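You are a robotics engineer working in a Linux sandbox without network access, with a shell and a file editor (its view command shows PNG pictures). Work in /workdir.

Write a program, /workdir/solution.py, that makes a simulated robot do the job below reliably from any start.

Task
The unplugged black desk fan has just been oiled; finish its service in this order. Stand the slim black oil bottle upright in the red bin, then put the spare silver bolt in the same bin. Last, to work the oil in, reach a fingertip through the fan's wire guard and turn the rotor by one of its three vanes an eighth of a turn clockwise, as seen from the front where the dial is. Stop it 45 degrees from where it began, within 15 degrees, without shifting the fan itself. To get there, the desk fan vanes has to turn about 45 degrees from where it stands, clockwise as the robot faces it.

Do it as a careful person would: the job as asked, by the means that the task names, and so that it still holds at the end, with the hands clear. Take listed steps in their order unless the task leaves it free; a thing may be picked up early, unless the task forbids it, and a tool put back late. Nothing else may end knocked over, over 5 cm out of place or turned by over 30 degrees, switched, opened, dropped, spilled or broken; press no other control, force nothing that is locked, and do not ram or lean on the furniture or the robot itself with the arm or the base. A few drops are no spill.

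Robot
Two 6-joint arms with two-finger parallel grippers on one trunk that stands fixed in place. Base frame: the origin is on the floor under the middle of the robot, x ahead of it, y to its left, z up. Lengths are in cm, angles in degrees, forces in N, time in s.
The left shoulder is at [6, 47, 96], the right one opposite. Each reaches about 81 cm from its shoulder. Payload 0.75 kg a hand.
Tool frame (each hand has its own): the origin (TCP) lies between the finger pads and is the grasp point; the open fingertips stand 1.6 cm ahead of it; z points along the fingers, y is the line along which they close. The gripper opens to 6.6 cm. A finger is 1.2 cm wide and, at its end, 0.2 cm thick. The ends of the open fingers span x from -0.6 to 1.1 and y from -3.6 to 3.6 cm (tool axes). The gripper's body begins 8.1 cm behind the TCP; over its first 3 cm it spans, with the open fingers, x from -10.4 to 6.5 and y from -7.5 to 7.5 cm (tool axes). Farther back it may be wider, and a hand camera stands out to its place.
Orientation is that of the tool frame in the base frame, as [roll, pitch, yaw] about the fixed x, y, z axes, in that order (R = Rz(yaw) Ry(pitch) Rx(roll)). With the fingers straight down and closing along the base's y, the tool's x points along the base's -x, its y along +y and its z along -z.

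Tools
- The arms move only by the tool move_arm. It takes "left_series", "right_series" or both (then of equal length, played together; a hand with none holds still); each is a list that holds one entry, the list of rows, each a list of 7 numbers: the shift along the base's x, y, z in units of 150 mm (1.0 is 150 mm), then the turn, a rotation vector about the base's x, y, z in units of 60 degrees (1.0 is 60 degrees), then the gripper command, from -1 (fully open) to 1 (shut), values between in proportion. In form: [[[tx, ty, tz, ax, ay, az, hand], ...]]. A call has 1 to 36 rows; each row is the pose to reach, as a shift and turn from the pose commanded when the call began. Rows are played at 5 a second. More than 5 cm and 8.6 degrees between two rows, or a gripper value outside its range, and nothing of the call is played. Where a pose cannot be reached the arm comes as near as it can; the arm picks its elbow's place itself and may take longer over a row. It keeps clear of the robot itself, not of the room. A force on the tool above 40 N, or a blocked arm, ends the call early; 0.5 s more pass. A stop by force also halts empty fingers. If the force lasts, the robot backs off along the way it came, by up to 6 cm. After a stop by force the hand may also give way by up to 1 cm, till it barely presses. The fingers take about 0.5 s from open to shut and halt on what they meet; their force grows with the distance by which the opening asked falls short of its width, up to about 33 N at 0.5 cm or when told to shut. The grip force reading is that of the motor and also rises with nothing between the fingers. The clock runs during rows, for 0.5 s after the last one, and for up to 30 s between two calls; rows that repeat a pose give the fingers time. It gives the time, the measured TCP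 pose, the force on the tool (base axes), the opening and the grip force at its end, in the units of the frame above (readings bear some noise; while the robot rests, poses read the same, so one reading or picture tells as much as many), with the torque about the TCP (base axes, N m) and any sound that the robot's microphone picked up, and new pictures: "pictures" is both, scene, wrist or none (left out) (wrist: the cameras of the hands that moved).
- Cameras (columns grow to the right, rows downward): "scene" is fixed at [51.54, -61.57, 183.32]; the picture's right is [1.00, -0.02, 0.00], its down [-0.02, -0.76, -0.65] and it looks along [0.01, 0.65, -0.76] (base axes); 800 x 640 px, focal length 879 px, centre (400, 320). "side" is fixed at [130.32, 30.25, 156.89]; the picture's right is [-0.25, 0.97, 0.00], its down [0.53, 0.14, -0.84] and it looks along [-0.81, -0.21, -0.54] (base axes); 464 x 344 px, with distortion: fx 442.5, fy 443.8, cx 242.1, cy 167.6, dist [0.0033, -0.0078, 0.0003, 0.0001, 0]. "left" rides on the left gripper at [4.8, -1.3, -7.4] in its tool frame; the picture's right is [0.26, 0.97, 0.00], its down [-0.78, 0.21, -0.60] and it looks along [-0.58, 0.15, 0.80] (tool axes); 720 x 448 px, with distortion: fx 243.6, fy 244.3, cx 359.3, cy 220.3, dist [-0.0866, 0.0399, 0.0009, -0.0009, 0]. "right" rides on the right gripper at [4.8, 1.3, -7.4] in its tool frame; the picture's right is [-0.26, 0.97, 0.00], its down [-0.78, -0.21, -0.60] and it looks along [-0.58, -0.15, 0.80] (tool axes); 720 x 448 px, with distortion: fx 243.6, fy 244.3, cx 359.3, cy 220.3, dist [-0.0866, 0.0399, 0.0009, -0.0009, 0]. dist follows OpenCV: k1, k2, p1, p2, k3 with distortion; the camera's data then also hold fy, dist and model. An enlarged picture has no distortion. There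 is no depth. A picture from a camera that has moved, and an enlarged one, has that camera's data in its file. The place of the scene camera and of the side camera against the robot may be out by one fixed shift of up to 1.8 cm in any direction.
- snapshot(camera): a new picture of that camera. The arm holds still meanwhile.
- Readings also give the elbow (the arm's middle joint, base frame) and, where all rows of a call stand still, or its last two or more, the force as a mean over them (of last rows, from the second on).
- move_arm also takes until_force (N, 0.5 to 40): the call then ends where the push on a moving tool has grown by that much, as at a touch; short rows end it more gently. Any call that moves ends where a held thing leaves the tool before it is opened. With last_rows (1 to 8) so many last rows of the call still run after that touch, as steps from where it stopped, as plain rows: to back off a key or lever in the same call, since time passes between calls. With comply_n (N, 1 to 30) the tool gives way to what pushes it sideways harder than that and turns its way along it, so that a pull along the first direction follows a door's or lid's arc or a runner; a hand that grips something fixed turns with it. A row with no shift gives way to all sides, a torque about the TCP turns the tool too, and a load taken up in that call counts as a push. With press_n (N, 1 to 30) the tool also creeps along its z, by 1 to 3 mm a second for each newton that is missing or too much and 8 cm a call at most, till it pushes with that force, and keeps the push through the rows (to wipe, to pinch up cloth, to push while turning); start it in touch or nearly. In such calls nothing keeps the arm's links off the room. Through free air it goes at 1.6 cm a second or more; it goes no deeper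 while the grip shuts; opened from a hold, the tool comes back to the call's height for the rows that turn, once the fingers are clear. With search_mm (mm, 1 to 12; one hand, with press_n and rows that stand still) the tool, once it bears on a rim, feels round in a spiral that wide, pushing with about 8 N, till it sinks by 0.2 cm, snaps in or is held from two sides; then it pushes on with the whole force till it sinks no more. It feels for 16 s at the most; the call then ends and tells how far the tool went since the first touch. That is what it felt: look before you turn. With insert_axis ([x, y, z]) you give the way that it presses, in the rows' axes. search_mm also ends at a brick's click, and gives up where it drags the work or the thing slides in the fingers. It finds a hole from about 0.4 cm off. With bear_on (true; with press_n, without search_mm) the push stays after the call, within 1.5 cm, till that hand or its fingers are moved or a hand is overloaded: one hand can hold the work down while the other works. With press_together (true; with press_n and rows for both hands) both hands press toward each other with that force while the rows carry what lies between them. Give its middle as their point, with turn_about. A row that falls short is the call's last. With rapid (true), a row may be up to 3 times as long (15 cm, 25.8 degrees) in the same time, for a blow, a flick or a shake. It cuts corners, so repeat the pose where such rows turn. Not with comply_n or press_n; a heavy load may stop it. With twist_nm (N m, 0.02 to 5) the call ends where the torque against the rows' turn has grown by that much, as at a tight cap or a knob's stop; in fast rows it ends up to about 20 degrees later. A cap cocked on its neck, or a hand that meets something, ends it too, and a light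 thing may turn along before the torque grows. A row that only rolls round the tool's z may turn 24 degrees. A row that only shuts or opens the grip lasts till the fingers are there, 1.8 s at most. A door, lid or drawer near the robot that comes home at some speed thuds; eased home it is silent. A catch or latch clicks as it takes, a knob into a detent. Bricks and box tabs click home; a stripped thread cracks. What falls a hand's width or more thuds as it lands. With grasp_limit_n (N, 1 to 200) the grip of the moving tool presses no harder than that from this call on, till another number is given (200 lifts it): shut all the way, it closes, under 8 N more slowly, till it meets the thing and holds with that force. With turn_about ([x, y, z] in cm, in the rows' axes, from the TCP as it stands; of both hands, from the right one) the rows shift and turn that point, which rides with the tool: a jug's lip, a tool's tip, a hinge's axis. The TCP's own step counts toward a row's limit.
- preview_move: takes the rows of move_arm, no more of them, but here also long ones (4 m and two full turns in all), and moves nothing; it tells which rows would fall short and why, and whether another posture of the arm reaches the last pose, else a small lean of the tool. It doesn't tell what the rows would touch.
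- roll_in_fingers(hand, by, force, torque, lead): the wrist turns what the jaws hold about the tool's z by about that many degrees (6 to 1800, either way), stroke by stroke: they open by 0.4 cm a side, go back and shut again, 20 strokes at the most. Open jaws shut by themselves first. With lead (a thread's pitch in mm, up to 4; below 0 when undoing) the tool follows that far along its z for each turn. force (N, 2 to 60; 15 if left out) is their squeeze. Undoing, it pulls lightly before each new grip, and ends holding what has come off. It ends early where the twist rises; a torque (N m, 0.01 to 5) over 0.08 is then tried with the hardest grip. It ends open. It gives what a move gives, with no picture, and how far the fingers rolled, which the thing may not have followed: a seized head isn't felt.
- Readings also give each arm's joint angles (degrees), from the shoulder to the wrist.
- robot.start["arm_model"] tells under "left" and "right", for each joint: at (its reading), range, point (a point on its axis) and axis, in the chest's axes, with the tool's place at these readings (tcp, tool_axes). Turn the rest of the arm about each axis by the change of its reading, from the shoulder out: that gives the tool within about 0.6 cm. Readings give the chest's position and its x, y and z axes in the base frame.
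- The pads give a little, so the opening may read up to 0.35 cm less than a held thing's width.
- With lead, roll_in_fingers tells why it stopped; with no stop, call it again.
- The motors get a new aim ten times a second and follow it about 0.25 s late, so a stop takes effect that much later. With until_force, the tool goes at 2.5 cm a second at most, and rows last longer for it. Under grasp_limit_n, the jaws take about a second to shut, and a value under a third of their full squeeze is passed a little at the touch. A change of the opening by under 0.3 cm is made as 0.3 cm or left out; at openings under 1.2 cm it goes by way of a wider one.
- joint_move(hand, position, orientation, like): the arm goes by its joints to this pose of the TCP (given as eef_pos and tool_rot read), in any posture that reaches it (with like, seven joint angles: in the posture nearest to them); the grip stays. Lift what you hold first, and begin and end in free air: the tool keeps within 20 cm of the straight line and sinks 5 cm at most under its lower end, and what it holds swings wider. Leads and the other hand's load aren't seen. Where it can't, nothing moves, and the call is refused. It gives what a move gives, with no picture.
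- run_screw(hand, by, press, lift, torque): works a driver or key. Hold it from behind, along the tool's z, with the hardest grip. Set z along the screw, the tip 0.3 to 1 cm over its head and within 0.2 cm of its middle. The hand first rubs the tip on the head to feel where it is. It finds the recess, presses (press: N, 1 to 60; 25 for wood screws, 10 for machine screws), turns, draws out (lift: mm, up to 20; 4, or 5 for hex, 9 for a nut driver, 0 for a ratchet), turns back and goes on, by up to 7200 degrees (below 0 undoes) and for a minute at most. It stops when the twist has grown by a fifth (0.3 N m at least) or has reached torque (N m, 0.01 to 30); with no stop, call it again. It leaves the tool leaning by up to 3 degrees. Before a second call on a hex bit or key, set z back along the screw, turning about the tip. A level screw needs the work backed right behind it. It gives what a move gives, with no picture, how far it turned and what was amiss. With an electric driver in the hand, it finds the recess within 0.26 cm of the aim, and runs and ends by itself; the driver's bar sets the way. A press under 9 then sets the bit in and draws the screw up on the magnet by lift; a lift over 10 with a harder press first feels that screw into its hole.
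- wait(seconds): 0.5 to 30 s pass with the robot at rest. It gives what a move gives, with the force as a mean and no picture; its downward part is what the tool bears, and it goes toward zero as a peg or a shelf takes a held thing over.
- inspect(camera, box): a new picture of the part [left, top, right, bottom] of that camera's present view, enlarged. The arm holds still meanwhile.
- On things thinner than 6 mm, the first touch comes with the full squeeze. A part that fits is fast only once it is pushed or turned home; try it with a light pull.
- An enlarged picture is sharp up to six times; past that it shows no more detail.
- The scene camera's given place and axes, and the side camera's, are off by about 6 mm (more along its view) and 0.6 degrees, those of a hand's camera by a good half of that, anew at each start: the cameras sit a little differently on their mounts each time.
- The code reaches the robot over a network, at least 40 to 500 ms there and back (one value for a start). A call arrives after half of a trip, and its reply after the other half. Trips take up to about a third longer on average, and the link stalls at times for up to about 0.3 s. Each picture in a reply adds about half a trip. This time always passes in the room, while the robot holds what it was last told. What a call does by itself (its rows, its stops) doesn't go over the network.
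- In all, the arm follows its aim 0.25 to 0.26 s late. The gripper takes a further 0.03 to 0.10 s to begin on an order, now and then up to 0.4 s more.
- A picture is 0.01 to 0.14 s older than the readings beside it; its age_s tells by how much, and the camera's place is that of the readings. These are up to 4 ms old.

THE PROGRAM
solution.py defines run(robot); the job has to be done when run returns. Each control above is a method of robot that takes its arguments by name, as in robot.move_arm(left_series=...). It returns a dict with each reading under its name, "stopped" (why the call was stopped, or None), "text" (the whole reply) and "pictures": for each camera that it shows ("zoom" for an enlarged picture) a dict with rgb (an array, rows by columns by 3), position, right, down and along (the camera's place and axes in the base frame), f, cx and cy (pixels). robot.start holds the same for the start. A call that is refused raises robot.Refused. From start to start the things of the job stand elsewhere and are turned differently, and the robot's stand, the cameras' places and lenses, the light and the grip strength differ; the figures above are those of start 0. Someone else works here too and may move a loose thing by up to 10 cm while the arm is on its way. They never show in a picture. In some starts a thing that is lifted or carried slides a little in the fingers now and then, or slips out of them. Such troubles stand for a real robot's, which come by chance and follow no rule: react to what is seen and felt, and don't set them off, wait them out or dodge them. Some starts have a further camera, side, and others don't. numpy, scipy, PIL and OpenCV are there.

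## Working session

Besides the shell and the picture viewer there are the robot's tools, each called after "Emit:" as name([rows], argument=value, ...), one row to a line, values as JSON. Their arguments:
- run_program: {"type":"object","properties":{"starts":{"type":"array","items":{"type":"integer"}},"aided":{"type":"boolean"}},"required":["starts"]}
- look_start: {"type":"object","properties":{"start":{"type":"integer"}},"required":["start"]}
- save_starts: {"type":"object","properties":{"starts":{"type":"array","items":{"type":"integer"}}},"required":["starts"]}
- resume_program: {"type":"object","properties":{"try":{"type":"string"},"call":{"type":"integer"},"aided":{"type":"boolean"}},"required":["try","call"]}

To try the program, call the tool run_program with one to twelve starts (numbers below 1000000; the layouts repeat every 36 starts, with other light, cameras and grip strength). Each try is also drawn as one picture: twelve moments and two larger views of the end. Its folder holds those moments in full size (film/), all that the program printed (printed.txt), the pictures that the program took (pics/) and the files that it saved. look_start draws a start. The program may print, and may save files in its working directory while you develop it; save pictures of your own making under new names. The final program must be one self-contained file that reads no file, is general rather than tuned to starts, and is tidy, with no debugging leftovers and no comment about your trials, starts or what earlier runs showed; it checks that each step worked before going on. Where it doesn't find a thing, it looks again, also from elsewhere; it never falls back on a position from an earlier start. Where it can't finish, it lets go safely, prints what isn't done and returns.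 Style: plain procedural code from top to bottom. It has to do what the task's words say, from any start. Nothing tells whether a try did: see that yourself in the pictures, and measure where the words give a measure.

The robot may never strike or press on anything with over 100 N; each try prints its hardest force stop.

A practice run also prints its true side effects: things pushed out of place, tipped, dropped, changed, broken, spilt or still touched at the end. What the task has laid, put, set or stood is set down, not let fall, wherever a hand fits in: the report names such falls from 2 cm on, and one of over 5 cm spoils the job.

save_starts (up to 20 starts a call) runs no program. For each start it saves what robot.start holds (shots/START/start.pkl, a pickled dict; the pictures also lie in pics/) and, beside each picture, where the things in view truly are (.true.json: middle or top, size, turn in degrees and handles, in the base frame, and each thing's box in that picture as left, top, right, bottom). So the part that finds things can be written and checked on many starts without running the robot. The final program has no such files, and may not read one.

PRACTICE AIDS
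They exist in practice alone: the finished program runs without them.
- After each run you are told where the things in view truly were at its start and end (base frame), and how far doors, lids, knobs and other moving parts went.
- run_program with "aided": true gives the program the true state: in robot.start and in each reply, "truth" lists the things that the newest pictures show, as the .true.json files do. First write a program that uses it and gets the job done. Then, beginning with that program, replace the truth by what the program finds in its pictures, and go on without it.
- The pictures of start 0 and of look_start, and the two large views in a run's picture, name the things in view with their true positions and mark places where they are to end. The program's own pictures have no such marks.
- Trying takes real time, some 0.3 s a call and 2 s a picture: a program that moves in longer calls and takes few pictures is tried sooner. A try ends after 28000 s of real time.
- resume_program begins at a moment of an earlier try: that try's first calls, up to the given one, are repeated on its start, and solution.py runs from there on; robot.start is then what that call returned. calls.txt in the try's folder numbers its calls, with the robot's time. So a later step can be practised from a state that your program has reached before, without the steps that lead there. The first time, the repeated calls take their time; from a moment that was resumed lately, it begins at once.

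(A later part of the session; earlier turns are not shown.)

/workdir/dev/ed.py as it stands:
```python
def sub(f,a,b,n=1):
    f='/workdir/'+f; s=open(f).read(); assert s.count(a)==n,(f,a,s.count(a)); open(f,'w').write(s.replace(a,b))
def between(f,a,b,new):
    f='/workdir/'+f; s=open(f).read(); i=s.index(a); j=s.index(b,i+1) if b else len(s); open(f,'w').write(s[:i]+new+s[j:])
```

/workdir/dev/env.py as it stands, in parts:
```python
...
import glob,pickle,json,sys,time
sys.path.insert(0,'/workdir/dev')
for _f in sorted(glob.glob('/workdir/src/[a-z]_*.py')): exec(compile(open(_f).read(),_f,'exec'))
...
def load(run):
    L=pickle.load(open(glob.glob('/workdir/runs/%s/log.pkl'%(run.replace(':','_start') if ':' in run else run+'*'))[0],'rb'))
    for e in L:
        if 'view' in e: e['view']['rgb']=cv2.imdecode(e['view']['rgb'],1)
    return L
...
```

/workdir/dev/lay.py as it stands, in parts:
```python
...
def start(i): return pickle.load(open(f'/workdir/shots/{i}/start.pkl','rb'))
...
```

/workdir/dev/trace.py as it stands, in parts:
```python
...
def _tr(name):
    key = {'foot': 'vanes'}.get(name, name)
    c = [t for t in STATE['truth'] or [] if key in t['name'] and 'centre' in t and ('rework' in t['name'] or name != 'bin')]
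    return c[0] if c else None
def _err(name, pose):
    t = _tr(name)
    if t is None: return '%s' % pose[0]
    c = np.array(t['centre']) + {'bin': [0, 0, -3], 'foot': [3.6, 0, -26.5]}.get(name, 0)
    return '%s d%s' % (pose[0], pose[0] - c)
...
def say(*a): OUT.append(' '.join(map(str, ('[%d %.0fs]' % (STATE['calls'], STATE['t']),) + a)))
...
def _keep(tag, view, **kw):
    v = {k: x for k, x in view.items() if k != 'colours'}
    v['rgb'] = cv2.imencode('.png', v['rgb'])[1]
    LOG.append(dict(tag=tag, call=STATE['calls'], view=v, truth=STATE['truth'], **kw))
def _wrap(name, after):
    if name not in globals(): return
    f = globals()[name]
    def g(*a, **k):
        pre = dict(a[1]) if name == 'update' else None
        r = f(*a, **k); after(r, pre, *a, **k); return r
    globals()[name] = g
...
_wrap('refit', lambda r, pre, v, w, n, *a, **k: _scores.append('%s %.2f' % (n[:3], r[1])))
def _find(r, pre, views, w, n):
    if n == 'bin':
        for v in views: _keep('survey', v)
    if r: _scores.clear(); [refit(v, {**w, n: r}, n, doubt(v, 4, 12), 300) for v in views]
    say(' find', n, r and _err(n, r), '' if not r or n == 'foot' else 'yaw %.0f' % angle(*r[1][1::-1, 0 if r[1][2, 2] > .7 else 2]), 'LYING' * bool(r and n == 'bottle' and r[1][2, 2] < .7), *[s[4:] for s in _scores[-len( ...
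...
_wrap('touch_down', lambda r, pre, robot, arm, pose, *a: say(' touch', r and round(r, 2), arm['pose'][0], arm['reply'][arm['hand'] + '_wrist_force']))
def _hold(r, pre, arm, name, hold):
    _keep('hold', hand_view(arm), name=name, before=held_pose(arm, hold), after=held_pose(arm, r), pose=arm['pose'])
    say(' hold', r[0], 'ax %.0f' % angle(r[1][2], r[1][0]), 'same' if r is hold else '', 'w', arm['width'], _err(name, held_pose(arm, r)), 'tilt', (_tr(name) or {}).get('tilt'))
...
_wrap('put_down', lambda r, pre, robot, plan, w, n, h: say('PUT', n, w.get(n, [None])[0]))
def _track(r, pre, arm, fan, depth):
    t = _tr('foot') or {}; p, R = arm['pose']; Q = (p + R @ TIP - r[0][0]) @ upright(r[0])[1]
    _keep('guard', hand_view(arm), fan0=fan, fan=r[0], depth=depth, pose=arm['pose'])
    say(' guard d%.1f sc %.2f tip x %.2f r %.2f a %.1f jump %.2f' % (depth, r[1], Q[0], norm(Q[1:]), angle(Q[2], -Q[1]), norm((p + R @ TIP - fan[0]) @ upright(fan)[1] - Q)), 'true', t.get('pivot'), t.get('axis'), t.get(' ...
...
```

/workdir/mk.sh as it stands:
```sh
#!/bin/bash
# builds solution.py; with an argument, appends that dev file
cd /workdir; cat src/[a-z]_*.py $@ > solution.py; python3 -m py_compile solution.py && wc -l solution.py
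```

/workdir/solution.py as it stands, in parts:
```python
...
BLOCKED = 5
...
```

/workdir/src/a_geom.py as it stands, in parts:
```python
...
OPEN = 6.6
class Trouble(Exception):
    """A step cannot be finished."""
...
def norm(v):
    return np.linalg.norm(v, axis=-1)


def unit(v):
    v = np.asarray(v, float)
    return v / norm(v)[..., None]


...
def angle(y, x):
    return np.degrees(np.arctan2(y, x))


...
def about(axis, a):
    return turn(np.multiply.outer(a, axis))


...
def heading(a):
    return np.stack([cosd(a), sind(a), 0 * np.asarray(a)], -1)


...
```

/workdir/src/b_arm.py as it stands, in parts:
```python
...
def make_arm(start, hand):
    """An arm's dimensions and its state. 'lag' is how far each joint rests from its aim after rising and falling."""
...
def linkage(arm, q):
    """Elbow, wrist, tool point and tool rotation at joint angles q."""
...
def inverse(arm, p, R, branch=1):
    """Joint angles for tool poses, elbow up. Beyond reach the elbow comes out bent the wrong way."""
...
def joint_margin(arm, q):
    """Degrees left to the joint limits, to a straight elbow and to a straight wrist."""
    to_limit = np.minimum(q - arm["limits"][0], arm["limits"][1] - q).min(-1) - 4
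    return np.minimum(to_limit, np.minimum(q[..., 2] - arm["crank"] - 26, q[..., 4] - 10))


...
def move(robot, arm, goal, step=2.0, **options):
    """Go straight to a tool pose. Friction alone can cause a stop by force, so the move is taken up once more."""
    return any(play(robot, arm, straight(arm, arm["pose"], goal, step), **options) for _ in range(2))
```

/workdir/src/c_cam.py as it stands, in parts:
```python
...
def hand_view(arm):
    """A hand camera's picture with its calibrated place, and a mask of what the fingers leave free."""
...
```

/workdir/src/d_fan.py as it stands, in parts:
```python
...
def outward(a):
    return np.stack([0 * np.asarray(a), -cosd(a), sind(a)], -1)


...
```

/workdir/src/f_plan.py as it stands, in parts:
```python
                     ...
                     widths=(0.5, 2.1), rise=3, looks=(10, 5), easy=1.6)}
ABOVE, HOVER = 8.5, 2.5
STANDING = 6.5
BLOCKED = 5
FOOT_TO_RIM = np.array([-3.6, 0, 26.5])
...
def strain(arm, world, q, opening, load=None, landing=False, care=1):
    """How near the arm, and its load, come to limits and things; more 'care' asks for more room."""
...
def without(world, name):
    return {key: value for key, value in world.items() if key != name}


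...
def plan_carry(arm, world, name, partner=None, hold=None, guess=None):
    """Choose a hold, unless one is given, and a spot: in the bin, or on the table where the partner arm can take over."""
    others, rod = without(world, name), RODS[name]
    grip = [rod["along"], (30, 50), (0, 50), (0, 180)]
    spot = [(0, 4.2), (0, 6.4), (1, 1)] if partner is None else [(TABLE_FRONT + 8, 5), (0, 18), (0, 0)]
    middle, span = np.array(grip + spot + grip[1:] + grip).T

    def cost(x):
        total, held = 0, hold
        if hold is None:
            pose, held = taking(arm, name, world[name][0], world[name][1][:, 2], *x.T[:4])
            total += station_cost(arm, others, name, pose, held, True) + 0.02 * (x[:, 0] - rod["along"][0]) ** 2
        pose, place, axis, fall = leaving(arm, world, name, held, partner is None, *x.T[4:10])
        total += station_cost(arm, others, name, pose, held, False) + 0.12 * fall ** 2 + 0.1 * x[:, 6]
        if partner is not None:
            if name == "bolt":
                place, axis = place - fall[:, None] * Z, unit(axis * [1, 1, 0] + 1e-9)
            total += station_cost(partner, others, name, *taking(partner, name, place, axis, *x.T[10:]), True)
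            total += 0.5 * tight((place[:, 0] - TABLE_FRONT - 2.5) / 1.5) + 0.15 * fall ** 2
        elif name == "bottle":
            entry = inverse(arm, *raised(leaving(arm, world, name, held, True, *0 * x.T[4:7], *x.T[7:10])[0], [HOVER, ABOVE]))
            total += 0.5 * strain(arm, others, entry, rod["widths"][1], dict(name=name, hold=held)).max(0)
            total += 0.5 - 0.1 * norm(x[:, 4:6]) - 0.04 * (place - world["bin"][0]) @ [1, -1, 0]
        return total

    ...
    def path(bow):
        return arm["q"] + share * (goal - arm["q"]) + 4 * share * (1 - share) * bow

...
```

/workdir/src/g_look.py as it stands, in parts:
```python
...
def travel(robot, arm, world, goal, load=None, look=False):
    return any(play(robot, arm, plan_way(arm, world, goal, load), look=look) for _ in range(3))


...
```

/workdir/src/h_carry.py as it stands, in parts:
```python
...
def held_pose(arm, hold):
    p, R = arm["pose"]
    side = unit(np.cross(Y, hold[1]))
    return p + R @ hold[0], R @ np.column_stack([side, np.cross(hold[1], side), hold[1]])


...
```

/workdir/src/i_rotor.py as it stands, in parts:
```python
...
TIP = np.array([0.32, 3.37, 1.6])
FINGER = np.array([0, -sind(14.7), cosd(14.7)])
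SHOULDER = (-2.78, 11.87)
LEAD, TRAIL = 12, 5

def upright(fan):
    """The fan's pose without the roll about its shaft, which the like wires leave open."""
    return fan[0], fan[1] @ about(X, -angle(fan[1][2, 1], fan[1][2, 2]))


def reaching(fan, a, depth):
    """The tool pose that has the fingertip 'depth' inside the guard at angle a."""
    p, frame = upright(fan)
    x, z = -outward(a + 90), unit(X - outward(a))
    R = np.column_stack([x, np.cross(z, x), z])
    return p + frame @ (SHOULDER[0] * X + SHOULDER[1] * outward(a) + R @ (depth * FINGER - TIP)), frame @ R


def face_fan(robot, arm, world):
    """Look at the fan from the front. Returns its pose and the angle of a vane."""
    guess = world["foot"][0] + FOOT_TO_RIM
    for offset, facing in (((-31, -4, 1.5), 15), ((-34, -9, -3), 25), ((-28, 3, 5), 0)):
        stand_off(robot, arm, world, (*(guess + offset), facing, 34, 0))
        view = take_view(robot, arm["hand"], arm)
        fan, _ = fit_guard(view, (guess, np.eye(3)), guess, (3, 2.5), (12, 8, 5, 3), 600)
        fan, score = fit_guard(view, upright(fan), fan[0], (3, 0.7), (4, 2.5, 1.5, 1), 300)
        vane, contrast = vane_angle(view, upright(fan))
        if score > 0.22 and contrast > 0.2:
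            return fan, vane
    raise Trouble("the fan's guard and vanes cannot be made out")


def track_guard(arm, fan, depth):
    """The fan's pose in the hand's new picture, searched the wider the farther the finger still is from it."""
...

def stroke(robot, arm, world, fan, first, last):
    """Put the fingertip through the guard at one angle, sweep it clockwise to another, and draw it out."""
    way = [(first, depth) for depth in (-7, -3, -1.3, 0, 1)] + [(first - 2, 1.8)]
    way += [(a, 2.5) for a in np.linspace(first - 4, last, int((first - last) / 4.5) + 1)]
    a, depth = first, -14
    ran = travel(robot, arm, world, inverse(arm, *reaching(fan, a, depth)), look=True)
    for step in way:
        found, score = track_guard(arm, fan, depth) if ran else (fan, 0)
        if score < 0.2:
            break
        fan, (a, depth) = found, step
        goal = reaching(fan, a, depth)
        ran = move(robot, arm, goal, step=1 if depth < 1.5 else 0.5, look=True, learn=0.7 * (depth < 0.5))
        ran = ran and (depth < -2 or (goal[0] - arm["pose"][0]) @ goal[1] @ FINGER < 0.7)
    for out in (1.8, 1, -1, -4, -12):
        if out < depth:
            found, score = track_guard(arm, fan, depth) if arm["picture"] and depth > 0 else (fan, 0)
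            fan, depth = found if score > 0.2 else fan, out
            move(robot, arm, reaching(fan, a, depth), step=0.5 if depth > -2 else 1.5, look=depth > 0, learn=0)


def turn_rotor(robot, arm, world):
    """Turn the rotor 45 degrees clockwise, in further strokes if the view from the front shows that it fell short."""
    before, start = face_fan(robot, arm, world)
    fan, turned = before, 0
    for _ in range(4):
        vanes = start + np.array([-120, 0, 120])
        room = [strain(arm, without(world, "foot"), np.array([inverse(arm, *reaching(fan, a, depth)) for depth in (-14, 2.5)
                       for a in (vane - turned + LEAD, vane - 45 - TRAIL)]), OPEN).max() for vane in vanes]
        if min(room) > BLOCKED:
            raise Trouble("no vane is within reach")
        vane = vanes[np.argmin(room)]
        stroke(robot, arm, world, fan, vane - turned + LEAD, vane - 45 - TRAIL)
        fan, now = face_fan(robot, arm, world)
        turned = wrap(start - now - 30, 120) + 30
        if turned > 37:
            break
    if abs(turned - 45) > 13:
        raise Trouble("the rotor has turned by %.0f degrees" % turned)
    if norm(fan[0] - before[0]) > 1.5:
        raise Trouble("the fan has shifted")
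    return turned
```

```bash
cd /workdir && cat > /tmp/e1.py <<'EOF'
import sys; sys.path.insert(0,'/workdir/dev')
from ed import *
sub('src/f_plan.py','''            total += 0.5 - 0.1 * norm(x[:, 4:6]) - 0.04 * (place - world["bin"][0]) @ [1, -1, 0]
''','''            beyond = (place - world["bin"][0]) @ heading(LEFT_REACH)
            total += 0.4 - 0.1 * norm(x[:, 4:6]) - 0.03 * beyond + 0.12 * np.exp(-beyond / 1.6)
''')
sub('src/f_plan.py','''ABOVE, HOVER = 8.5, 2.5
''','''ABOVE, HOVER = 8.5, 2.5
LEFT_REACH = -33  # The heading along which the left hand comes into the bin; the bottle has to leave that way free.
''')
sub('src/f_plan.py','(0, 6.4), (1, 1)]','(0, 6.4), (1.4, 1.4)]')
sub('src/f_plan.py','+ 0.12 * fall ** 2 + 0.1 * x[:, 6]','+ 0.25 * fall ** 2 + 0.1 * x[:, 6]')
EOF
python3 /tmp/e1.py
python3 dev/q1.py 1 4 5 7 8 > /tmp/qa.txt & python3 dev/q1.py 10 11 13 14 16 > /tmp/qb.txt; wait; cat /tmp/qa.txt /tmp/qb.txt | grep -v "R>"
cat > dev/q3.py <<'EOF'
from q1 import *
s=lay.start(0); A=make_arm(s,'right')
for y in(-15,-20,-25):
    fan=(np.array([69.3,y,111.5]),np.eye(3)); w={'table':85}
    for a,d in((12,-14),(12,2.5),(-20,2.5),(-50,2.5),(-56,2.5),(-47,1),(-42,-1),(-36,-4),(-25,-12),(-20,-14),(-28,-14),(-28,-7)):
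        p=reaching(fan,a,d); q=inverse(A,*p); e,wr,_,_=linkage(A,q)
        print(y,a,d,'q',q.round(0),'margin %.0f strain %.2f'%(joint_margin(A,q),strain(A,w,q,OPEN)),'wrist',wr.round(0)) if y!=-20 else 0
EOF
python3 dev/q3.py
```

```text
1 bottle L 0.48 al 1.6 sl 59/59 rl 0/0 spin 118/-85 bend 47/65 [-2.1 -4.3] gap 0.0 fall 0.0 R 1.73
1 bolt L 1.37 al -1.2 sl 37/14 rl 0/7 spin -37/5 bend 44/51 [0.6 1.3] gap 0.0 fall 1.0
4 bottle L 0.93 al 1.8 sl 73/73 rl 0/0 spin -96/114 bend 41/61 [-0.7 -4.7] gap 0.0 fall 0.0
4 bolt L 1.60 al -0.8 sl 33/35 rl 0/11 spin -29/39 bend 46/50 [-1.9  1.9] gap 0.8 fall 0.8
5 bottle R 0.71 al 1.6 sl 72/72 rl 0/0 spin 124/-96 bend 77/43 [-2.4 -4.7] gap 0.0 fall 0.0 L 1.06
5 bolt L 2.20 al -1.0 sl 45/30 rl 2/-6 spin -30/-31 bend 41/45 [0.3 0.1] gap 0.3 fall 0.9 R 3.41
7 bottle R 0.79 al 1.7 sl 71/71 rl 0/0 spin -129/112 bend 92/61 [ 2.3 -4.6] gap 0.0 fall 0.0 L 1.35
7 bolt L 1.94 al 0.6 sl 44/28 rl -2/15 spin -47/0 bend 39/44 [1.1 4.4] gap 0.0 fall 0.7
8 bottle L 0.57 al 1.8 sl 56/56 rl 0/0 spin 108/119 bend 53/48 [2.1 4.3] gap 0.0 fall 0.0 R 0.94
8 bolt L 2.72 al -1.2 sl 39/36 rl -10/0 spin 157/3 bend 50/46 [ 0.6 -2.9] gap 0.0 fall 2.2
10 bottle L 0.54 al 1.5 sl 59/59 rl 0/0 spin -83/67 bend 57/47 [ 2.  -4.3] gap 0.0 fall 0.0
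10 bolt L 1.85 al 0.6 sl 29/38 rl -1/20 spin -8/137 bend 50/43 [-2.1  1.8] gap 0.0 fall 1.9
11 bottle L 0.90 al 1.8 sl 73/73 rl 0/0 spin -95/-114 bend 42/62 [-0.6  4.6] gap 0.0 fall 0.0
11 bolt L 1.75 al 0.6 sl 27/26 rl -3/0 spin -152/-19 bend 50/45 [ 2.2 -3.6] gap 0.0 fall 1.8
13 bottle L 0.73 al 1.6 sl 61/61 rl 0/0 spin 73/70 bend 48/46 [-1.8  4.4] gap 0.1 fall 0.0 R 1.31
13 bolt L 2.38 al -1.2 sl 37/44 rl -2/21 spin -27/117 bend 45/42 [ 2.3 -1.6] gap 0.0 fall 2.1 R 3.53
14 bottle L 0.80 al 1.8 sl 61/61 rl 0/0 spin 87/-116 bend 62/44 [-2.2  3.3] gap 0.0 fall 0.0
14 bolt L 2.49 al -1.2 sl 28/35 rl 3/-15 spin 7/-147 bend 51/42 [-2.5 -2.6] gap 0.1 fall 2.1
16 bottle L 0.47 al 1.5 sl 56/56 rl 0/0 spin 116/107 bend 52/51 [ 2.  -4.2] gap 0.0 fall 0.0
16 bolt L 1.84 al -1.2 sl 29/36 rl 0/2 spin 2/-150 bend 52/46 [-0.7  2.4] gap 0.0 fall 2.1
-15 12 -14 q [  -6.    1.  101.   89.   50. -108.] margin 40 strain 0.01 wrist [ 42. -51. 119.]
-15 12 2.5 q [  5.  30.  63.  80.  39. -92.] margin 26 strain 0.06 wrist [ 56. -43. 118.]
-15 -20 2.5 q [   6.   39.   78.  134.   55. -124.] margin 27 strain 0.05 wrist [ 56. -42. 102.]
-15 -50 2.5 q [  15.   55.   73.  165.   72. -125.] margin 6 strain 0.66 wrist [ 56. -33.  90.]
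-15 -56 2.5 q [  18.   58.   70.  170.   75. -124.] margin 1 strain 12.37 wrist [ 56. -31.  88.]
-15 -47 1 q [  14.   52.   79.  162.   74. -127.] margin 9 strain 0.46 wrist [ 55. -35.  91.]
-15 -42 -1 q [  11.   47.   87.  157.   75. -129.] margin 14 strain 0.24 wrist [ 53. -38.  92.]
-15 -36 -4 q [   8.   40.   96.  151.   76. -131.] margin 20 strain 0.12 wrist [ 50. -41.  93.]
-15 -25 -12 q [  -1.   26.  115.  139.   78. -136.] margin 32 strain 0.03 wrist [ 43. -47.  97.]
-15 -20 -14 q [  -4.   20.  119.  133.   76. -136.] margin 35 strain 0.02 wrist [ 42. -49.  99.]
-15 -28 -14 q [  -1.   28.  119.  140.   84. -138.] margin 31 strain 0.03 wrist [ 42. -47.  95.]
-15 -28 -7 q [   4.   32.  104.  143.   74. -134.] margin 28 strain 0.05 wrist [ 48. -44.  96.]
-25 12 -14 q [ -21.    5.   96.   86.   64. -107.] margin 54 strain 0.00 wrist [ 42. -61. 119.]
-25 12 2.5 q [ -6.  30.  62.  81.  51. -95.] margin 25 strain 0.06 wrist [ 56. -53. 118.]
-25 -20 2.5 q [  -5.   38.   79.  125.   62. -117.] margin 28 strain 0.05 wrist [ 56. -52. 102.]
-25 -50 2.5 q [   4.   52.   79.  156.   78. -118.] margin 14 strain 0.37 wrist [ 56. -43.  90.]
-25 -56 2.5 q [   7.   55.   77.  162.   81. -117.] margin 9 strain 6.80 wrist [ 56. -41.  88.]
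-25 -47 1 q [   2.   49.   84.  153.   80. -120.] margin 17 strain 0.25 wrist [ 55. -45.  91.]
-25 -42 -1 q [  -1.   45.   89.  147.   81. -122.] margin 21 strain 0.12 wrist [ 53. -48.  92.]
-25 -36 -4 q [  -5.   40.   97.  141.   82. -124.] margin 26 strain 0.06 wrist [ 50. -51.  93.]
-25 -25 -12 q [ -16.   28.  112.  126.   84. -128.] margin 38 strain 0.02 wrist [ 43. -57.  97.]
-25 -20 -14 q [ -19.   23.  114.  120.   83. -128.] margin 39 strain 0.01 wrist [ 42. -59.  99.]
-25 -28 -14 q [ -16.   29.  116.  127.   89. -130.] margin 33 strain 0.03 wrist [ 42. -57.  95.]
-25 -28 -7 q [ -10.   33.  103.  132.   80. -126.] margin 33 strain 0.03 wrist [ 48. -54.  96.]
```

```bash
cd /workdir && cat > /tmp/e1.py <<'EOF'
import sys; sys.path.insert(0,'/workdir/dev')
from ed import *
sub('src/i_rotor.py','LEAD, TRAIL = 12, 5','''DEEP = 2.5
LEAD, TRAIL = 12, 1  # Degrees before a vane's middle at which the finger goes in, and past it at which it pushes.''')
between('src/i_rotor.py','def reaching','def face_fan','''def reaching(fan, a, depth):
    """The tool pose that has the fingertip 'depth' inside the guard at angle a. Low down, the wrist trails clear of the table."""
    p, frame = upright(fan)
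    x, z = -outward(a + 90), unit(X - outward(a))
    R = np.column_stack([x, np.cross(z, x), z]) @ about(np.cross(FINGER, X), np.clip(-0.3 * a, 0, 15))
    return p + frame @ (SHOULDER[0] * X + SHOULDER[1] * outward(a) + R @ (depth * FINGER - TIP)), frame @ R


''')
between('src/i_rotor.py','def stroke','def turn_rotor','''def stroke(robot, arm, world, fan, first, last):
    """Put the fingertip through the guard at one angle, sweep it clockwise to another, and draw it out backwards."""
    way = [(first, depth) for depth in (-7, -3, -1.3, 0, 1)] + [(first - 2, 1.8)]
    way += [(a, DEEP) for a in np.linspace(first - 4, last, int((first - last) / 4.5) + 1)]
    a, depth = first, -14
    ran = travel(robot, arm, world, inverse(arm, *reaching(fan, a, depth)), look=True)
    for step in way:
        found, score = track_guard(arm, fan, depth) if ran else (fan, 0)
        if score < 0.2:
            break
        fan, (a, depth) = found, step
        goal = reaching(fan, a, depth)
        ran = move(robot, arm, goal, step=1 if depth < 1.5 else 0.5, look=True, learn=0.7 * (depth < 0.5))
        ran = ran and (depth < -2 or (goal[0] - arm["pose"][0]) @ goal[1] @ FINGER < 0.7)
    for out, back in ((1.8, 3), (1, 4), (-1, 4), (-4, 6), (-12, 10)):
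        if out < depth:
            found, score = track_guard(arm, fan, depth) if depth > 0 else (fan, 0)
            fan, a, depth = found if score > 0.2 else fan, min(a + back, first), out
            move(robot, arm, reaching(fan, a, depth), step=0.5 if depth > -2 else 1.5, look=depth > 0, learn=0)


''')
between('src/i_rotor.py','        vanes = start +','        fan, now =','''        strokes = [(vane - turned + LEAD, vane - 45 - TRAIL) for vane in start + np.array([-120, 0, 120])]
        costs = [max(strain(arm, without(world, "foot"), inverse(arm, *reaching(fan, a, depth)), OPEN)
                     for a, depth in ((first, -14), (first, DEEP), (last, DEEP))) for first, last in strokes]
        if min(costs) > BLOCKED:
            raise Trouble("no vane is within reach")
        stroke(robot, arm, world, fan, *strokes[np.argmin(costs)])
''')
# trace
sub('dev/trace.py','def _find(r, pre, views, w, n):','def _find(r, pre, views, w, n, last=None):')
between('dev/trace.py','def _hold(','def _track(','''def _hold(r, pre, arm, load):
    name = load['name']
    if name == 'bottle': _keep('hold', hand_view(arm), name=name, after=held_pose(arm, load['hold']), pose=arm['pose'])
    say(' hold', load['hold'][0], 'ax %.0f' % angle(load['hold'][1][2], load['hold'][1][0]), 'w', arm['width'], _err(name, held_pose(arm, load['hold'])), 'tilt', (_tr(name) or {}).get('tilt'))
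_wrap('held_view', _hold)
_wrap('pick_up', lambda r, pre, robot, plan, w, n: say('PICK', n, r and (r['hold'][0], 'ax %.0f' % angle(r['hold'][1][2], r['hold'][1][0])), 'w', plan['arm']['width']))
_wrap('put_down', lambda r, pre, robot, plan, w, l: say('PUT', l['name'], w.get(l['name'], [None])[0]))
''')
sub('dev/q3.py','(-50,2.5),(-56,2.5),(-47,1),(-42,-1),(-36,-4),(-25,-12),(-20,-14),(-28,-14),(-28,-7)','(-46,2.5),(-56,2.5),(-39,1),(-19,-12),(-28,-14)')
EOF
python3 /tmp/e1.py; python3 dev/q3.py; ./mk.sh dev/trace.py
```

```text
-15 12 -14 q [  -6.    1.  101.   89.   50. -108.] margin 40 strain 0.01 wrist [ 42. -51. 119.]
-15 12 2.5 q [  5.  30.  63.  80.  39. -92.] margin 26 strain 0.06 wrist [ 56. -43. 118.]
-15 -20 2.5 q [   5.   37.   77.  126.   50. -116.] margin 29 strain 0.04 wrist [ 56. -42. 104.]
-15 -46 2.5 q [  11.   48.   76.  145.   62. -114.] margin 18 strain 0.14 wrist [ 56. -38.  95.]
-15 -56 2.5 q [  14.   54.   72.  153.   67. -112.] margin 12 strain 0.31 wrist [ 56. -35.  91.]
-15 -39 1 q [   8.   43.   82.  141.   62. -117.] margin 23 strain 0.08 wrist [ 55. -40.  97.]
-15 -19 -12 q [  -4.   18.  113.  125.   66. -126.] margin 45 strain 0.01 wrist [ 43. -50. 103.]
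-15 -28 -14 q [  -4.   21.  118.  130.   74. -127.] margin 41 strain 0.01 wrist [ 42. -50.  99.]
-25 12 -14 q [ -21.    5.   96.   86.   64. -107.] margin 54 strain 0.00 wrist [ 42. -61. 119.]
-25 12 2.5 q [ -6.  30.  62.  81.  51. -95.] margin 25 strain 0.06 wrist [ 56. -53. 118.]
-25 -20 2.5 q [  -6.   37.   77.  117.   59. -109.] margin 29 strain 0.04 wrist [ 56. -52. 104.]
-25 -46 2.5 q [  -1.   47.   79.  136.   70. -107.] margin 19 strain 0.12 wrist [ 56. -48.  95.]
-25 -56 2.5 q [   3.   52.   78.  144.   74. -106.] margin 14 strain 0.25 wrist [ 56. -45.  91.]
-25 -39 1 q [  -3.   42.   83.  131.   69. -110.] margin 24 strain 0.07 wrist [ 55. -50.  97.]
-25 -19 -12 q [ -19.   21.  108.  113.   75. -119.] margin 45 strain 0.01 wrist [ 43. -60. 103.]
-25 -28 -14 q [ -19.   24.  113.  117.   82. -120.] margin 40 strain 0.01 wrist [ 42. -60.  99.]
1218 solution.py
```

Emit:
run_program(starts=[0,3,5,10,13,19], aided=true)

```text
start 0: the program ran to its end; ended at 918 s after 261 calls; force stops 1, the hardest at 40 N; side effects: rework bin was pushed out of place; new board was pushed out of place; trolley is still touched; picture: runs/021_start0/film.png
truly, at the start (base frame, cm): sealed contact oil bottle middle [61.9, 5.4, 91.5], turned 70.0 degrees; rework bin top [66.0, 20.6, 85.3], turned -60.0 degrees; bolt middle [55.5, -8.7, 85.9], turned -67.0 degrees; rework bin middle [66.0, 20.6, 88.0], turned -60.0 degrees; desk fan vanes middle [69.3, -15.0, 111.5], turned to -0.0 degrees (shut 0.0, open 180.0)
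truly, at the end (base frame, cm): sealed contact oil bottle middle [56.7, 22.3, 91.5], turned 156.0 degrees; rework bin top [81.6, 34.0, 85.3], turned -75.0 degrees; bolt middle [55.5, -8.7, 85.9], turned -67.0 degrees; rework bin middle [81.6, 34.0, 88.0], turned -75.0 degrees; desk fan vanes middle [69.3, -15.0, 111.5], turned to -0.0 degrees (shut 0.0, open 180.0); flashed board middle [81.4, 13.1, 85.6], turned -95.0 degrees; desk fan speed dial middle [66.5, -15.0, 89.7], turned to 0.0 degrees (shut 0.0, open 120.0); desk fan middle [73.5, -15.0, 104.9], turned -90.0 degrees; logger board middle [93.4, 25.4, 85.6], turned -104.0 degrees; logger board middle [91.6, 43.7, 81.0], turned -84.0 degrees; returned board middle [90.0, 13.0, 85.6], turned -90.0 degrees
truly, parts that move: desk fan vanes turns from 0 (shut) to 180 (open) degrees: -0 at the start, -0 to -0 on the way, -0 at the end; desk fan speed dial turns from 0 (shut) to 120 (open) degrees: 0 at the start, 0 to 0 on the way, 0 at the end; programming jig power switch turns from -7 (shut) to 7 (open) degrees: -7 at the start, -7 to -7 on the way, -7 at the end; programming jig flash key slides from 0 (shut) to 3 (open) mm: -0 at the start, -0 to -0 on the way, -0 at the end; programming jig test key slides from 0 (shut) to 3 (open) mm: -0 at the start, -0 to -0 on the way, -0 at the end; programming jig clamp turns from 0 (shut) to 80 (open) degrees: -0 at the start, -0 to -0 on the way, -0 at the end
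Not done: the bottle into the bin, the bolt into the bin, the rotor's turn; the bottle does not stay in the bin.
wall 2814 cpu 329 pics 126

start 3: the program ran to its end; ended at 290 s after 73 calls; force stops 0; side effects: sealed contact oil bottle tipped; rework bin was pushed out of place; picture: runs/021_start3/film.png
truly, at the start (base frame, cm): sealed contact oil bottle middle [51.2, -13.0, 91.5], turned 49.0 degrees; rework bin top [56.9, 12.6, 85.3], turned 113.0 degrees; bolt middle [50.5, -21.2, 85.9], turned 73.0 degrees; rework bin middle [56.9, 12.6, 88.0], turned 113.0 degrees; desk fan vanes middle [69.3, -25.0, 111.5], turned to -0.0 degrees (shut 0.0, open 180.0)
truly, at the end (base frame, cm): sealed contact oil bottle middle [52.0, 19.9, 86.8], turned 101.0 degrees; rework bin top [50.7, 7.7, 85.3], turned 86.0 degrees; bolt middle [50.5, -21.2, 85.9], turned 73.0 degrees; rework bin middle [50.7, 7.7, 88.0], turned 86.0 degrees; desk fan vanes middle [69.3, -25.0, 111.5], turned to -0.0 degrees (shut 0.0, open 180.0); desk fan speed dial middle [66.5, -25.0, 89.7], turned to 0.0 degrees (shut 0.0, open 120.0); desk fan middle [73.5, -25.0, 104.9], turned -90.0 degrees
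truly, parts that move: desk fan vanes turns from 0 (shut) to 180 (open) degrees: -0 at the start, -0 to -0 on the way, -0 at the end; desk fan speed dial turns from 0 (shut) to 120 (open) degrees: 0 at the start, 0 to 0 on the way, 0 at the end; programming jig power switch turns from -7 (shut) to 7 (open) degrees: -7 at the start, -7 to -7 on the way, -7 at the end; programming jig flash key slides from 0 (shut) to 3 (open) mm: -0 at the start, -0 to -0 on the way, -0 at the end
Traceback (most recent call last):
  File "solution.py", line 1216, in run
    try: _run(Spy(robot))
         ~~~~^^^^^^^^^^^^
  File "solution.py", line 1141, in run
    fill_bin(robot, arms, world)
    ~~~~~~~~^^^^^^^^^^^^^^^^^^^^
  File "solution.py", line 1035, in fill_bin
    load = pick_up(robot, plan, seen, name)
  File "solution.py", line 1183, in g
    r = f(*a, **k); after(r, pre, *a, **k); return r
  File "solution.py", line 933, in pick_up
    goal = plan_viewpoint(arm, hand_view(arm), world, points, backed(name, grip_pose(), 15))
                               ~~~~~~~~~^^^^^
  File "solution.py", line 324, in hand_view
    camera = {**arm["picture"], **arm["mount"]}
             ^^^^^^^^^^^^^^^^^^^^^^^^^^^^^^^^^^
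TypeError: 'NoneType' object is not a mapping

wall 949 cpu 133 pics 32

start 5: the program ran to its end; ended at 489 s after 132 calls; force stops 2, the hardest at 40 N; side effects: sealed contact oil bottle tipped; sealed contact oil bottle was dropped, not set down; sealed contact oil bottle was let fall 5 cm into its place; picture: runs/021_start5/film.png
truly, at the start (base frame, cm): sealed contact oil bottle middle [56.6, -8.9, 91.5], turned -124.0 degrees; rework bin top [57.9, 5.6, 85.3], turned 71.0 degrees; bolt middle [50.4, -24.4, 85.9], turned 161.0 degrees; rework bin middle [57.9, 5.6, 88.0], turned 71.0 degrees; desk fan vanes middle [69.3, -25.0, 111.5], turned to -0.0 degrees (shut 0.0, open 180.0)
truly, at the end (base frame, cm): sealed contact oil bottle middle [61.0, -15.7, 86.7], turned -87.0 degrees; rework bin top [57.9, 5.0, 85.3], turned 70.0 degrees; bolt middle [50.4, -24.4, 85.9], turned 161.0 degrees; rework bin middle [57.9, 5.0, 88.0], turned 70.0 degrees; desk fan vanes middle [69.3, -25.0, 111.5], turned to -0.0 degrees (shut 0.0, open 180.0); desk fan speed dial middle [66.5, -25.0, 89.7], turned to 0.0 degrees (shut 0.0, open 120.0); desk fan middle [73.5, -25.0, 104.9], turned -90.0 degrees
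truly, parts that move: desk fan vanes turns from 0 (shut) to 180 (open) degrees: -0 at the start, -0 to -0 on the way, -0 at the end; desk fan speed dial turns from 0 (shut) to 120 (open) degrees: 0 at the start, 0 to 0 on the way, 0 at the end; programming jig power switch turns from -7 (shut) to 7 (open) degrees: -7 at the start, -7 to -7 on the way, -7 at the end; programming jig flash key slides from 0 (shut) to 3 (open) mm: -0 at the start, -0 to -0 on the way, -0 at the end; programming jig test key slides from 0 (shut) to 3 (open) mm: -0 at the start, -0 to -0 on the way, -0 at the end; programming jig clamp turns from 0 (shut) to 80 (open) degrees: -0 at the start, -0 to -0 on the way, -0 at the end
Traceback (most recent call last):
  File "solution.py", line 1216, in run
    try: _run(Spy(robot))
         ~~~~^^^^^^^^^^^^
  File "solution.py", line 1141, in run
    fill_bin(robot, arms, world)
    ~~~~~~~~^^^^^^^^^^^^^^^^^^^^
  File "solution.py", line 1035, in fill_bin
    load = pick_up(robot, plan, seen, name)
  File "solution.py", line 1183, in g
    r = f(*a, **k); after(r, pre, *a, **k); return r
  File "solution.py", line 933, in pick_up
    goal = plan_viewpoint(arm, hand_view(arm), world, points, backed(name, grip_pose(), 15))
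                               ~~~~~~~~~^^^^^
  File "solution.py", line 324, in hand_view
    camera = {**arm["picture"], **arm["mount"]}
             ^^^^^^^^^^^^^^^^^^^^^^^^^^^^^^^^^^
TypeError: 'NoneType' object is not a mapping

wall 1435 cpu 208 pics 68

start 10: the program ran to its end; ended at 797 s after 290 calls; force stops 0; side effects: rework bin was pushed out of place; picture: runs/021_start10/film.png
truly, at the start (base frame, cm): sealed contact oil bottle middle [57.6, -8.1, 91.5], turned 4.0 degrees; rework bin top [65.7, 13.1, 85.3], turned 101.0 degrees; bolt middle [55.8, -28.1, 85.9], turned 89.0 degrees; rework bin middle [65.7, 13.1, 88.0], turned 101.0 degrees; desk fan vanes middle [69.3, -20.0, 111.5], turned to -0.0 degrees (shut 0.0, open 180.0)
truly, at the end (base frame, cm): sealed contact oil bottle middle [64.8, 16.7, 91.8], turned 76.0 degrees; rework bin top [61.8, 19.0, 85.3], turned 82.0 degrees; bolt middle [53.1, -0.9, 85.6], turned -13.0 degrees; rework bin middle [61.8, 19.0, 88.0], turned 82.0 degrees; desk fan vanes middle [69.3, -20.0, 111.5], turned to -0.0 degrees (shut 0.0, open 180.0); desk fan speed dial middle [66.5, -20.0, 89.7], turned to 0.0 degrees (shut 0.0, open 120.0); desk fan middle [73.5, -20.0, 104.9], turned -90.0 degrees; flashed board middle [81.0, 8.0, 85.6], turned -90.0 degrees; programming jig power switch middle [88.6, -9.0, 89.8], turned to -7.0 degrees (shut -7.0, open 7.0); logger board middle [81.0, 20.0, 85.6], turned -90.0 degrees; returned board middle [90.0, 8.0, 85.6], turned -90.0 degrees; desk fan cord middle [81.1, -29.7, 86.1]
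truly, parts that move: desk fan vanes turns from 0 (shut) to 180 (open) degrees: -0 at the start, -0 to -0 on the way, -0 at the end; desk fan speed dial turns from 0 (shut) to 120 (open) degrees: 0 at the start, 0 to 0 on the way, 0 at the end; programming jig power switch turns from -7 (shut) to 7 (open) degrees: -7 at the start, -7 to -7 on the way, -7 at the end; programming jig flash key slides from 0 (shut) to 3 (open) mm: -0 at the start, -0 to -0 on the way, -0 at the end; programming jig test key slides from 0 (shut) to 3 (open) mm: -0 at the start, -0 to -0 on the way, -0 at the end; insulation tester power switch turns from -7 (shut) to 7 (open) degrees: -7 at the start, -7 to -7 on the way, -7 at the end; programming jig clamp turns from 0 (shut) to 80 (open) degrees: -0 at the start, -0 to -0 on the way, -0 at the end
Not done: the bolt into the bin, the rotor's turn; the bolt does not stay in the bin.
wall 2287 cpu 304 pics 101

start 13: the program ran to its end; ended at 113 s after 39 calls; force stops 0; side effects: sealed contact oil bottle tipped; picture: runs/021_start13/film.png
truly, at the start (base frame, cm): sealed contact oil bottle middle [51.5, -7.0, 91.5], turned 177.0 degrees; rework bin top [61.1, 4.6, 85.3], turned -78.0 degrees; bolt middle [56.2, -14.5, 85.9], turned -83.0 degrees; rework bin middle [61.1, 4.6, 88.0], turned -78.0 degrees; desk fan vanes middle [69.3, -20.0, 111.5], turned to -0.0 degrees (shut 0.0, open 180.0)
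truly, at the end (base frame, cm): sealed contact oil bottle middle [58.9, 14.8, 89.3], turned 163.0 degrees; rework bin top [61.2, 4.2, 85.3], turned -79.0 degrees; bolt middle [56.2, -14.5, 85.9], turned -83.0 degrees; rework bin middle [61.2, 4.2, 88.0], turned -79.0 degrees; desk fan vanes middle [69.3, -20.0, 111.5], turned to -0.0 degrees (shut 0.0, open 180.0); desk fan speed dial middle [66.5, -20.0, 89.7], turned to 0.0 degrees (shut 0.0, open 120.0); desk fan middle [73.5, -20.0, 104.9], turned -90.0 degrees
truly, parts that move: desk fan vanes turns from 0 (shut) to 180 (open) degrees: -0 at the start, -0 to -0 on the way, -0 at the end; desk fan speed dial turns from 0 (shut) to 120 (open) degrees: 0 at the start, 0 to 0 on the way, 0 at the end; programming jig power switch turns from -7 (shut) to 7 (open) degrees: -7 at the start, -7 to -7 on the way, -7 at the end; programming jig flash key slides from 0 (shut) to 3 (open) mm: -0 at the start, -0 to -0 on the way, -0 at the end; programming jig test key slides from 0 (shut) to 3 (open) mm: -0 at the start, -0 to -0 on the way, -0 at the end
Not done: the bottle into the bin, the bolt into the bin, the rotor's turn; neither arm has room to bring the bottle to the bin.
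wall 342 cpu 67 pics 16

start 19: the program ran to its end; ended at 708 s after 273 calls; force stops 0; side effects: sealed contact oil bottle tipped; picture: runs/021_start19/film.png
truly, at the start (base frame, cm): sealed contact oil bottle middle [57.2, -12.1, 91.5], turned 173.0 degrees; rework bin top [55.1, 14.2, 85.3], turned 109.0 degrees; bolt middle [54.0, -27.0, 85.9], turned 117.0 degrees; rework bin middle [55.1, 14.2, 88.0], turned 109.0 degrees; desk fan vanes middle [69.3, -20.0, 111.5], turned to -0.0 degrees (shut 0.0, open 180.0)
truly, at the end (base frame, cm): sealed contact oil bottle middle [57.3, 16.1, 88.1], turned 146.0 degrees; rework bin top [56.3, 14.0, 85.3], turned 127.0 degrees; bolt middle [62.1, 13.8, 86.0], turned 5.0 degrees; rework bin middle [56.3, 14.0, 88.0], turned 127.0 degrees; desk fan vanes middle [69.3, -20.0, 111.5], turned to -0.0 degrees (shut 0.0, open 180.0); desk fan speed dial middle [66.5, -20.0, 89.7], turned to 0.0 degrees (shut 0.0, open 120.0); desk fan middle [73.5, -20.0, 104.9], turned -90.0 degrees
truly, parts that move: desk fan vanes turns from 0 (shut) to 180 (open) degrees: -0 at the start, -0 to -0 on the way, -0 at the end; desk fan speed dial turns from 0 (shut) to 120 (open) degrees: 0 at the start, 0 to 0 on the way, 0 at the end; programming jig power switch turns from -7 (shut) to 7 (open) degrees: -7 at the start, -7 to -7 on the way, -7 at the end; programming jig flash key slides from 0 (shut) to 3 (open) mm: -0 at the start, -0 to -0 on the way, -0 at the end; programming jig test key slides from 0 (shut) to 3 (open) mm: -0 at the start, -0 to -0 on the way, -0 at the end
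Not done: the bottle into the bin, the rotor's turn; neither arm has room to bring the bottle to the bin.
wall 1981 cpu 261 pics 86
```

```bash
cd /workdir; cut -c1-170 runs/021_start13/trace.txt; echo; cut -c1-170 runs/021_start3/trace.txt | head -40
```

```text
[6 12s]  find bin [59.9  5.9 85. ] d[-1.2  1.3  0. ] yaw -78  0.77 0.55 0.59 0.31
[6 12s]  find foot [ 71.7 -18.2  85. ] d[-1.2  1.8  0. ]   0.26 0.19 0.14 0.22
[6 12s]  find bottle [50.5 -6.9 91.5] d[-1.   0.1  0. ] yaw 1  0.36 0.15 0.18 0.37
[6 12s]  find bolt [ 55.3 -14.3  85.8] d[-0.9  0.2 -0.1] yaw 99  0.21 -0.10 -0.08 0.36
[6 12s]  plan bottle left direct 0.59 [   1.6   53.6   20.8 -120.6   -1.9    4.3    0.1   32.3   21.6 -136.7]
[6 12s]  plan bottle right direct 1.34 [  1.6  65.1 -38.3  31.    2.3  -3.3   0.1  66.5   9.9 -36. ]
[7 44s]  update bottle True [51.4 -6.9 91.2] d[-0.1  0.1 -0.3] moved [ 0.9 -0.  -0.3] bot 0.30 foo 0.17 bin 0.54
[7 44s]  plan bottle left direct 0.73 [   1.7   53.5   19.3 -143.1   -1.9    4.1    0.    42.8   21.4 -141.9]
[8 51s]  update bottle True [51.4 -7.  91. ] d[-0.1 -0.  -0.5] moved [-0.  -0.1 -0.1] bot 0.31 foo 0.17 bin 0.39
[9 53s]  update bottle True [51.4 -7.  91.3] d[-0.1  0.  -0.2] moved [0.1 0.  0.3] bot 0.32 foo 0.15 bin 0.03
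[10 55s]  update bottle True [51.3 -6.9 91.4] d[-0.2  0.1 -0.1] moved [-0.1  0.1  0.1] bot 0.35 foo 0.14 bin -0.07
[13 60s] PICK bottle (array([-1. , -0. ,  1.1]), 'ax -36') w 3.28
[13 60s]  hold [-1.  -0.   0.5] ax -47 w 3.28 [51.  -6.5 93.9] d[-0.7  0.3  0.2] tilt 1
[15 72s]  hold [-0.8 -0.   0.5] ax -48 w 3.28 [61.1 18.  96.9] d[-0.4  0.2  0.7] tilt 26
[15 72s]  update bin True [61.5  4.1 85.4] d[ 0.4 -0.5  0.4] moved [ 1.2 -0.7  1.4] bin 0.35 foo -0.40
[15 72s]  hold [-0.7 -0.   0.5] ax -48 w 3.28 [61.1 18.  96.9] d[-0.4  0.2  0.7] tilt 26
[16 80s]  hold [-0.5 -0.   0.6] ax -52 w 3.28 [63.9 16.5 98.1] d[-0.1 -0.   0.8] tilt 31
[16 80s]  update bin True [61.4  3.8 85.2] d[ 0.3 -0.8  0.2] moved [-0.1 -0.2 -0.2] bin 0.31 foo -0.40
[16 80s]  plan bottle left relay 0.12 [   1.    22.2  -28.    64.7   56.8   17.9    0.    59.4  -33.4 -144.2]
[30 100s]  touch 0.69 [57.2 18.1 93.1] [9.3, -3.6, 0.4]
[33 105s] PUT bottle [57.2 18.2 92.3]
[39 112s]  find bin [60.   5.5 85. ] d[-1.2  1.3  0. ] yaw -79  0.73 0.51 0.52 0.37
[39 112s]  find foot [ 71.7 -18.2  85. ] d[-1.2  1.8  0. ]   0.27 0.19 0.13 0.15
[39 112s]  find bottle [60.1 19.3 86.8] d[ 1.2  4.5 -2.5] yaw -8 LYING -0.04 -0.11 -0.09 0.35
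[39 112s]  find bolt [ 54.9 -12.5  85.8] d[-1.3  2.  -0.1] yaw 99  0.22 -0.12 -0.08 0.35

[6 12s]  find bin [57.4 11.9 85. ] d[ 0.5 -0.7  0. ] yaw 114  0.55 0.63 0.59 0.51
[6 12s]  find foot [ 73.6 -26.   85. ] d[ 0.7 -1.   0. ]   0.01 0.19 0.12 0.08
[6 12s]  find bottle [ 51.6 -13.7  91.5] d[ 0.4 -0.7  0. ] yaw -1  0.04 0.32 0.16 0.33
[6 12s]  find bolt [ 51.2 -22.   85.8] d[ 0.7 -0.8 -0.1] yaw -108  0.32 -0.05 0.18 0.29
[6 12s]  plan bottle left direct 1.05 [  1.8  75.7 -18.5 -52.4   2.2  -4.5   0.   27.7  -7.7  42.7]
[6 12s]  plan bottle right direct 4.33 [  1.8  64.9 -48.4  30.   -2.5   4.7   0.   25.  -34.5 -23.3]
[6 12s]  plan bottle right relay 0.58 [  1.4  31.9 -28.7  66.1  53.9  -2.3   0.   70.4 -16.8  -5.1]
[7 49s]  update bottle True [ 55.4 -13.2  93.6] d[ 4.2 -0.2  2.1] moved [3.9 0.5 2.1] bot 0.40 foo 0.03 bin 0.35
[7 49s]  plan bottle right relay 0.81 [  1.2  37.9 -26.3  21.1  53.3  -6.    0.   79.2 -24.6  14.1]
[8 57s]  update bottle True [ 53.4 -12.6  92.6] d[2.2 0.4 1.1] moved [-2.   0.6 -1. ] bot 0.37 foo 0.01 bin 0.22
[9 59s]  update bottle True [ 52.7 -11.8  92.5] d[1.5 1.2 1. ] moved [-0.7  0.8 -0. ] bot 0.43 foo -0.07 bin 0.22
[10 61s]  update bottle True [ 52.4 -11.4  92.4] d[1.2 1.6 0.9] moved [-0.3  0.4 -0.2] bot 0.45 foo -0.11 bin 0.20
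[13 67s] PICK bottle (array([ 1.1, -0. ,  1. ]), 'ax -130') w 3.09
[13 67s]  plan bottle right relay 0.57 [ 1.7 40.7 46.7 91.2 53.8 -4.9  0.  74.7 -5.3 -0.5]
[32 93s]  touch -1.84 [54.1 -4.6 91.9] [5.3, 4.0, 1.2]
[35 99s] PUT bottle [54.  -4.7 90.5]
[41 106s]  find bin [57.4 11.9 85. ] d[ 0.5 -0.7  0. ] yaw 114  0.55 0.63 0.59 0.51
[41 106s]  find foot [ 73.6 -25.9  85. ] d[ 0.7 -0.9  0. ]   0.01 0.19 0.12 0.05
[41 106s]  find bottle [54.1 -6.9 91.5] d[ 0.4 -1.   0. ] yaw 40  0.09 0.34 0.25 0.34
[41 106s]  find bolt [ 51.2 -22.   85.8] d[ 0.7 -0.8 -0.1] yaw -108  0.30 0.06 0.20 0.27
[41 106s]  plan bottle left direct 0.60 [  1.8  61.8  20.1 -44.7  -1.1  -4.3   0.   31.9  12.3  52.8]
[41 106s]  plan bottle right direct 4.33 [  1.8  72.6  36.2  44.1  -2.5   4.8   0.   33.9 -19.6  -6.5]
[42 137s]  update bottle True [53.8 -7.1 91.6] d[ 0.1 -1.2  0.1] moved [-0.3 -0.2  0.1] bot 0.40 foo 0.10 bin 0.51
[42 137s]  plan bottle left direct 0.55 [  1.8  60.8  18.8 -71.2  -2.1  -4.4   0.   23.3  12.   45.9]
[43 145s]  update bottle True [53.8 -7.1 91.4] d[ 0.1 -1.2 -0.1] moved [-0.   0.  -0.1] bot 0.33 foo 0.12 bin 0.27
[44 148s]  update bottle True [53.7 -6.9 91.6] d[ 0.  -1.   0.1] moved [-0.1  0.2  0.2] bot 0.35 foo 0.09 bin 0.23
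[45 150s]  update bottle True [53.7 -6.9 91.7] d[ 0.  -1.   0.2] moved [-0.   0.1  0. ] bot 0.31 foo 0.09 bin -0.02
[48 156s] PICK bottle (array([ 1.9, -0. ,  0.9]), 'ax -156') w 3.04
[48 156s]  hold [1.8 0.  0.6] ax -157 w 3.04 [54.  -6.6 93.7] d[-0.  -0.9  0.4] tilt 1
[49 162s]  hold [2.  0.  0.6] ax -153 w 3.04 [66.2 30.1 96.6] d[-0.1 -0.6 -0.3] tilt 17
[49 162s]  update bin True [57.7  6.  82.1] d[ 1.2 -8.5 -2.9] moved [-2.8 -7.  -1.9] bin 0.30 foo -0.10
[49 162s]  plan bottle left direct 0.26 [  1.7  -6.4 -36.6 171.5  -0.6  -4.2   0.   73.  -50.   11.3]
[50 171s]  hold [2.2 0.  0.8] ax -153 w 3.02 [57.8  5.2 97.8] d[-0.3 -0.8 -0.4] tilt 4
[50 171s]  update bin False [57.7  6.  82.1] d[ 1.  -7.8 -2.9] moved [0. 0. 0.] bin -0.26
[51 172s]  hold [2.9 0.  1.2] ax -150 w 3.02 [57.9  5.2 97.1] d[-0.2 -0.7 -1.3] tilt 4
[52 179s]  hold [ 2.3 -0.   0.8] ax -147 w 3.02 [63.2 22.1 95.4] d[-0.1 -0.5 -0.6] tilt 23
[52 179s]  update bin True [60.8  1.1 79.4] d[  4.1 -12.7  -5.6] moved [ 3.1 -4.8 -2.6] bin 0.17 foo -0.40
[52 179s]  plan bottle left direct 0.83 [  1.3 -13.1  11.6 135.7   2.3  -4.3   0.   10.8   4.3   2.9]
[53 188s]  hold [3. 0. 1.] ax -148 w 3.02 [60.9  1.4 93.9] d[-0.2 -0.5 -1. ] tilt 10
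[53 188s]  update bin False [60.8  1.1 79.4] d[ 9.7 -6.6 -5.6] moved [0. 0. 0.] bin -0.18
```

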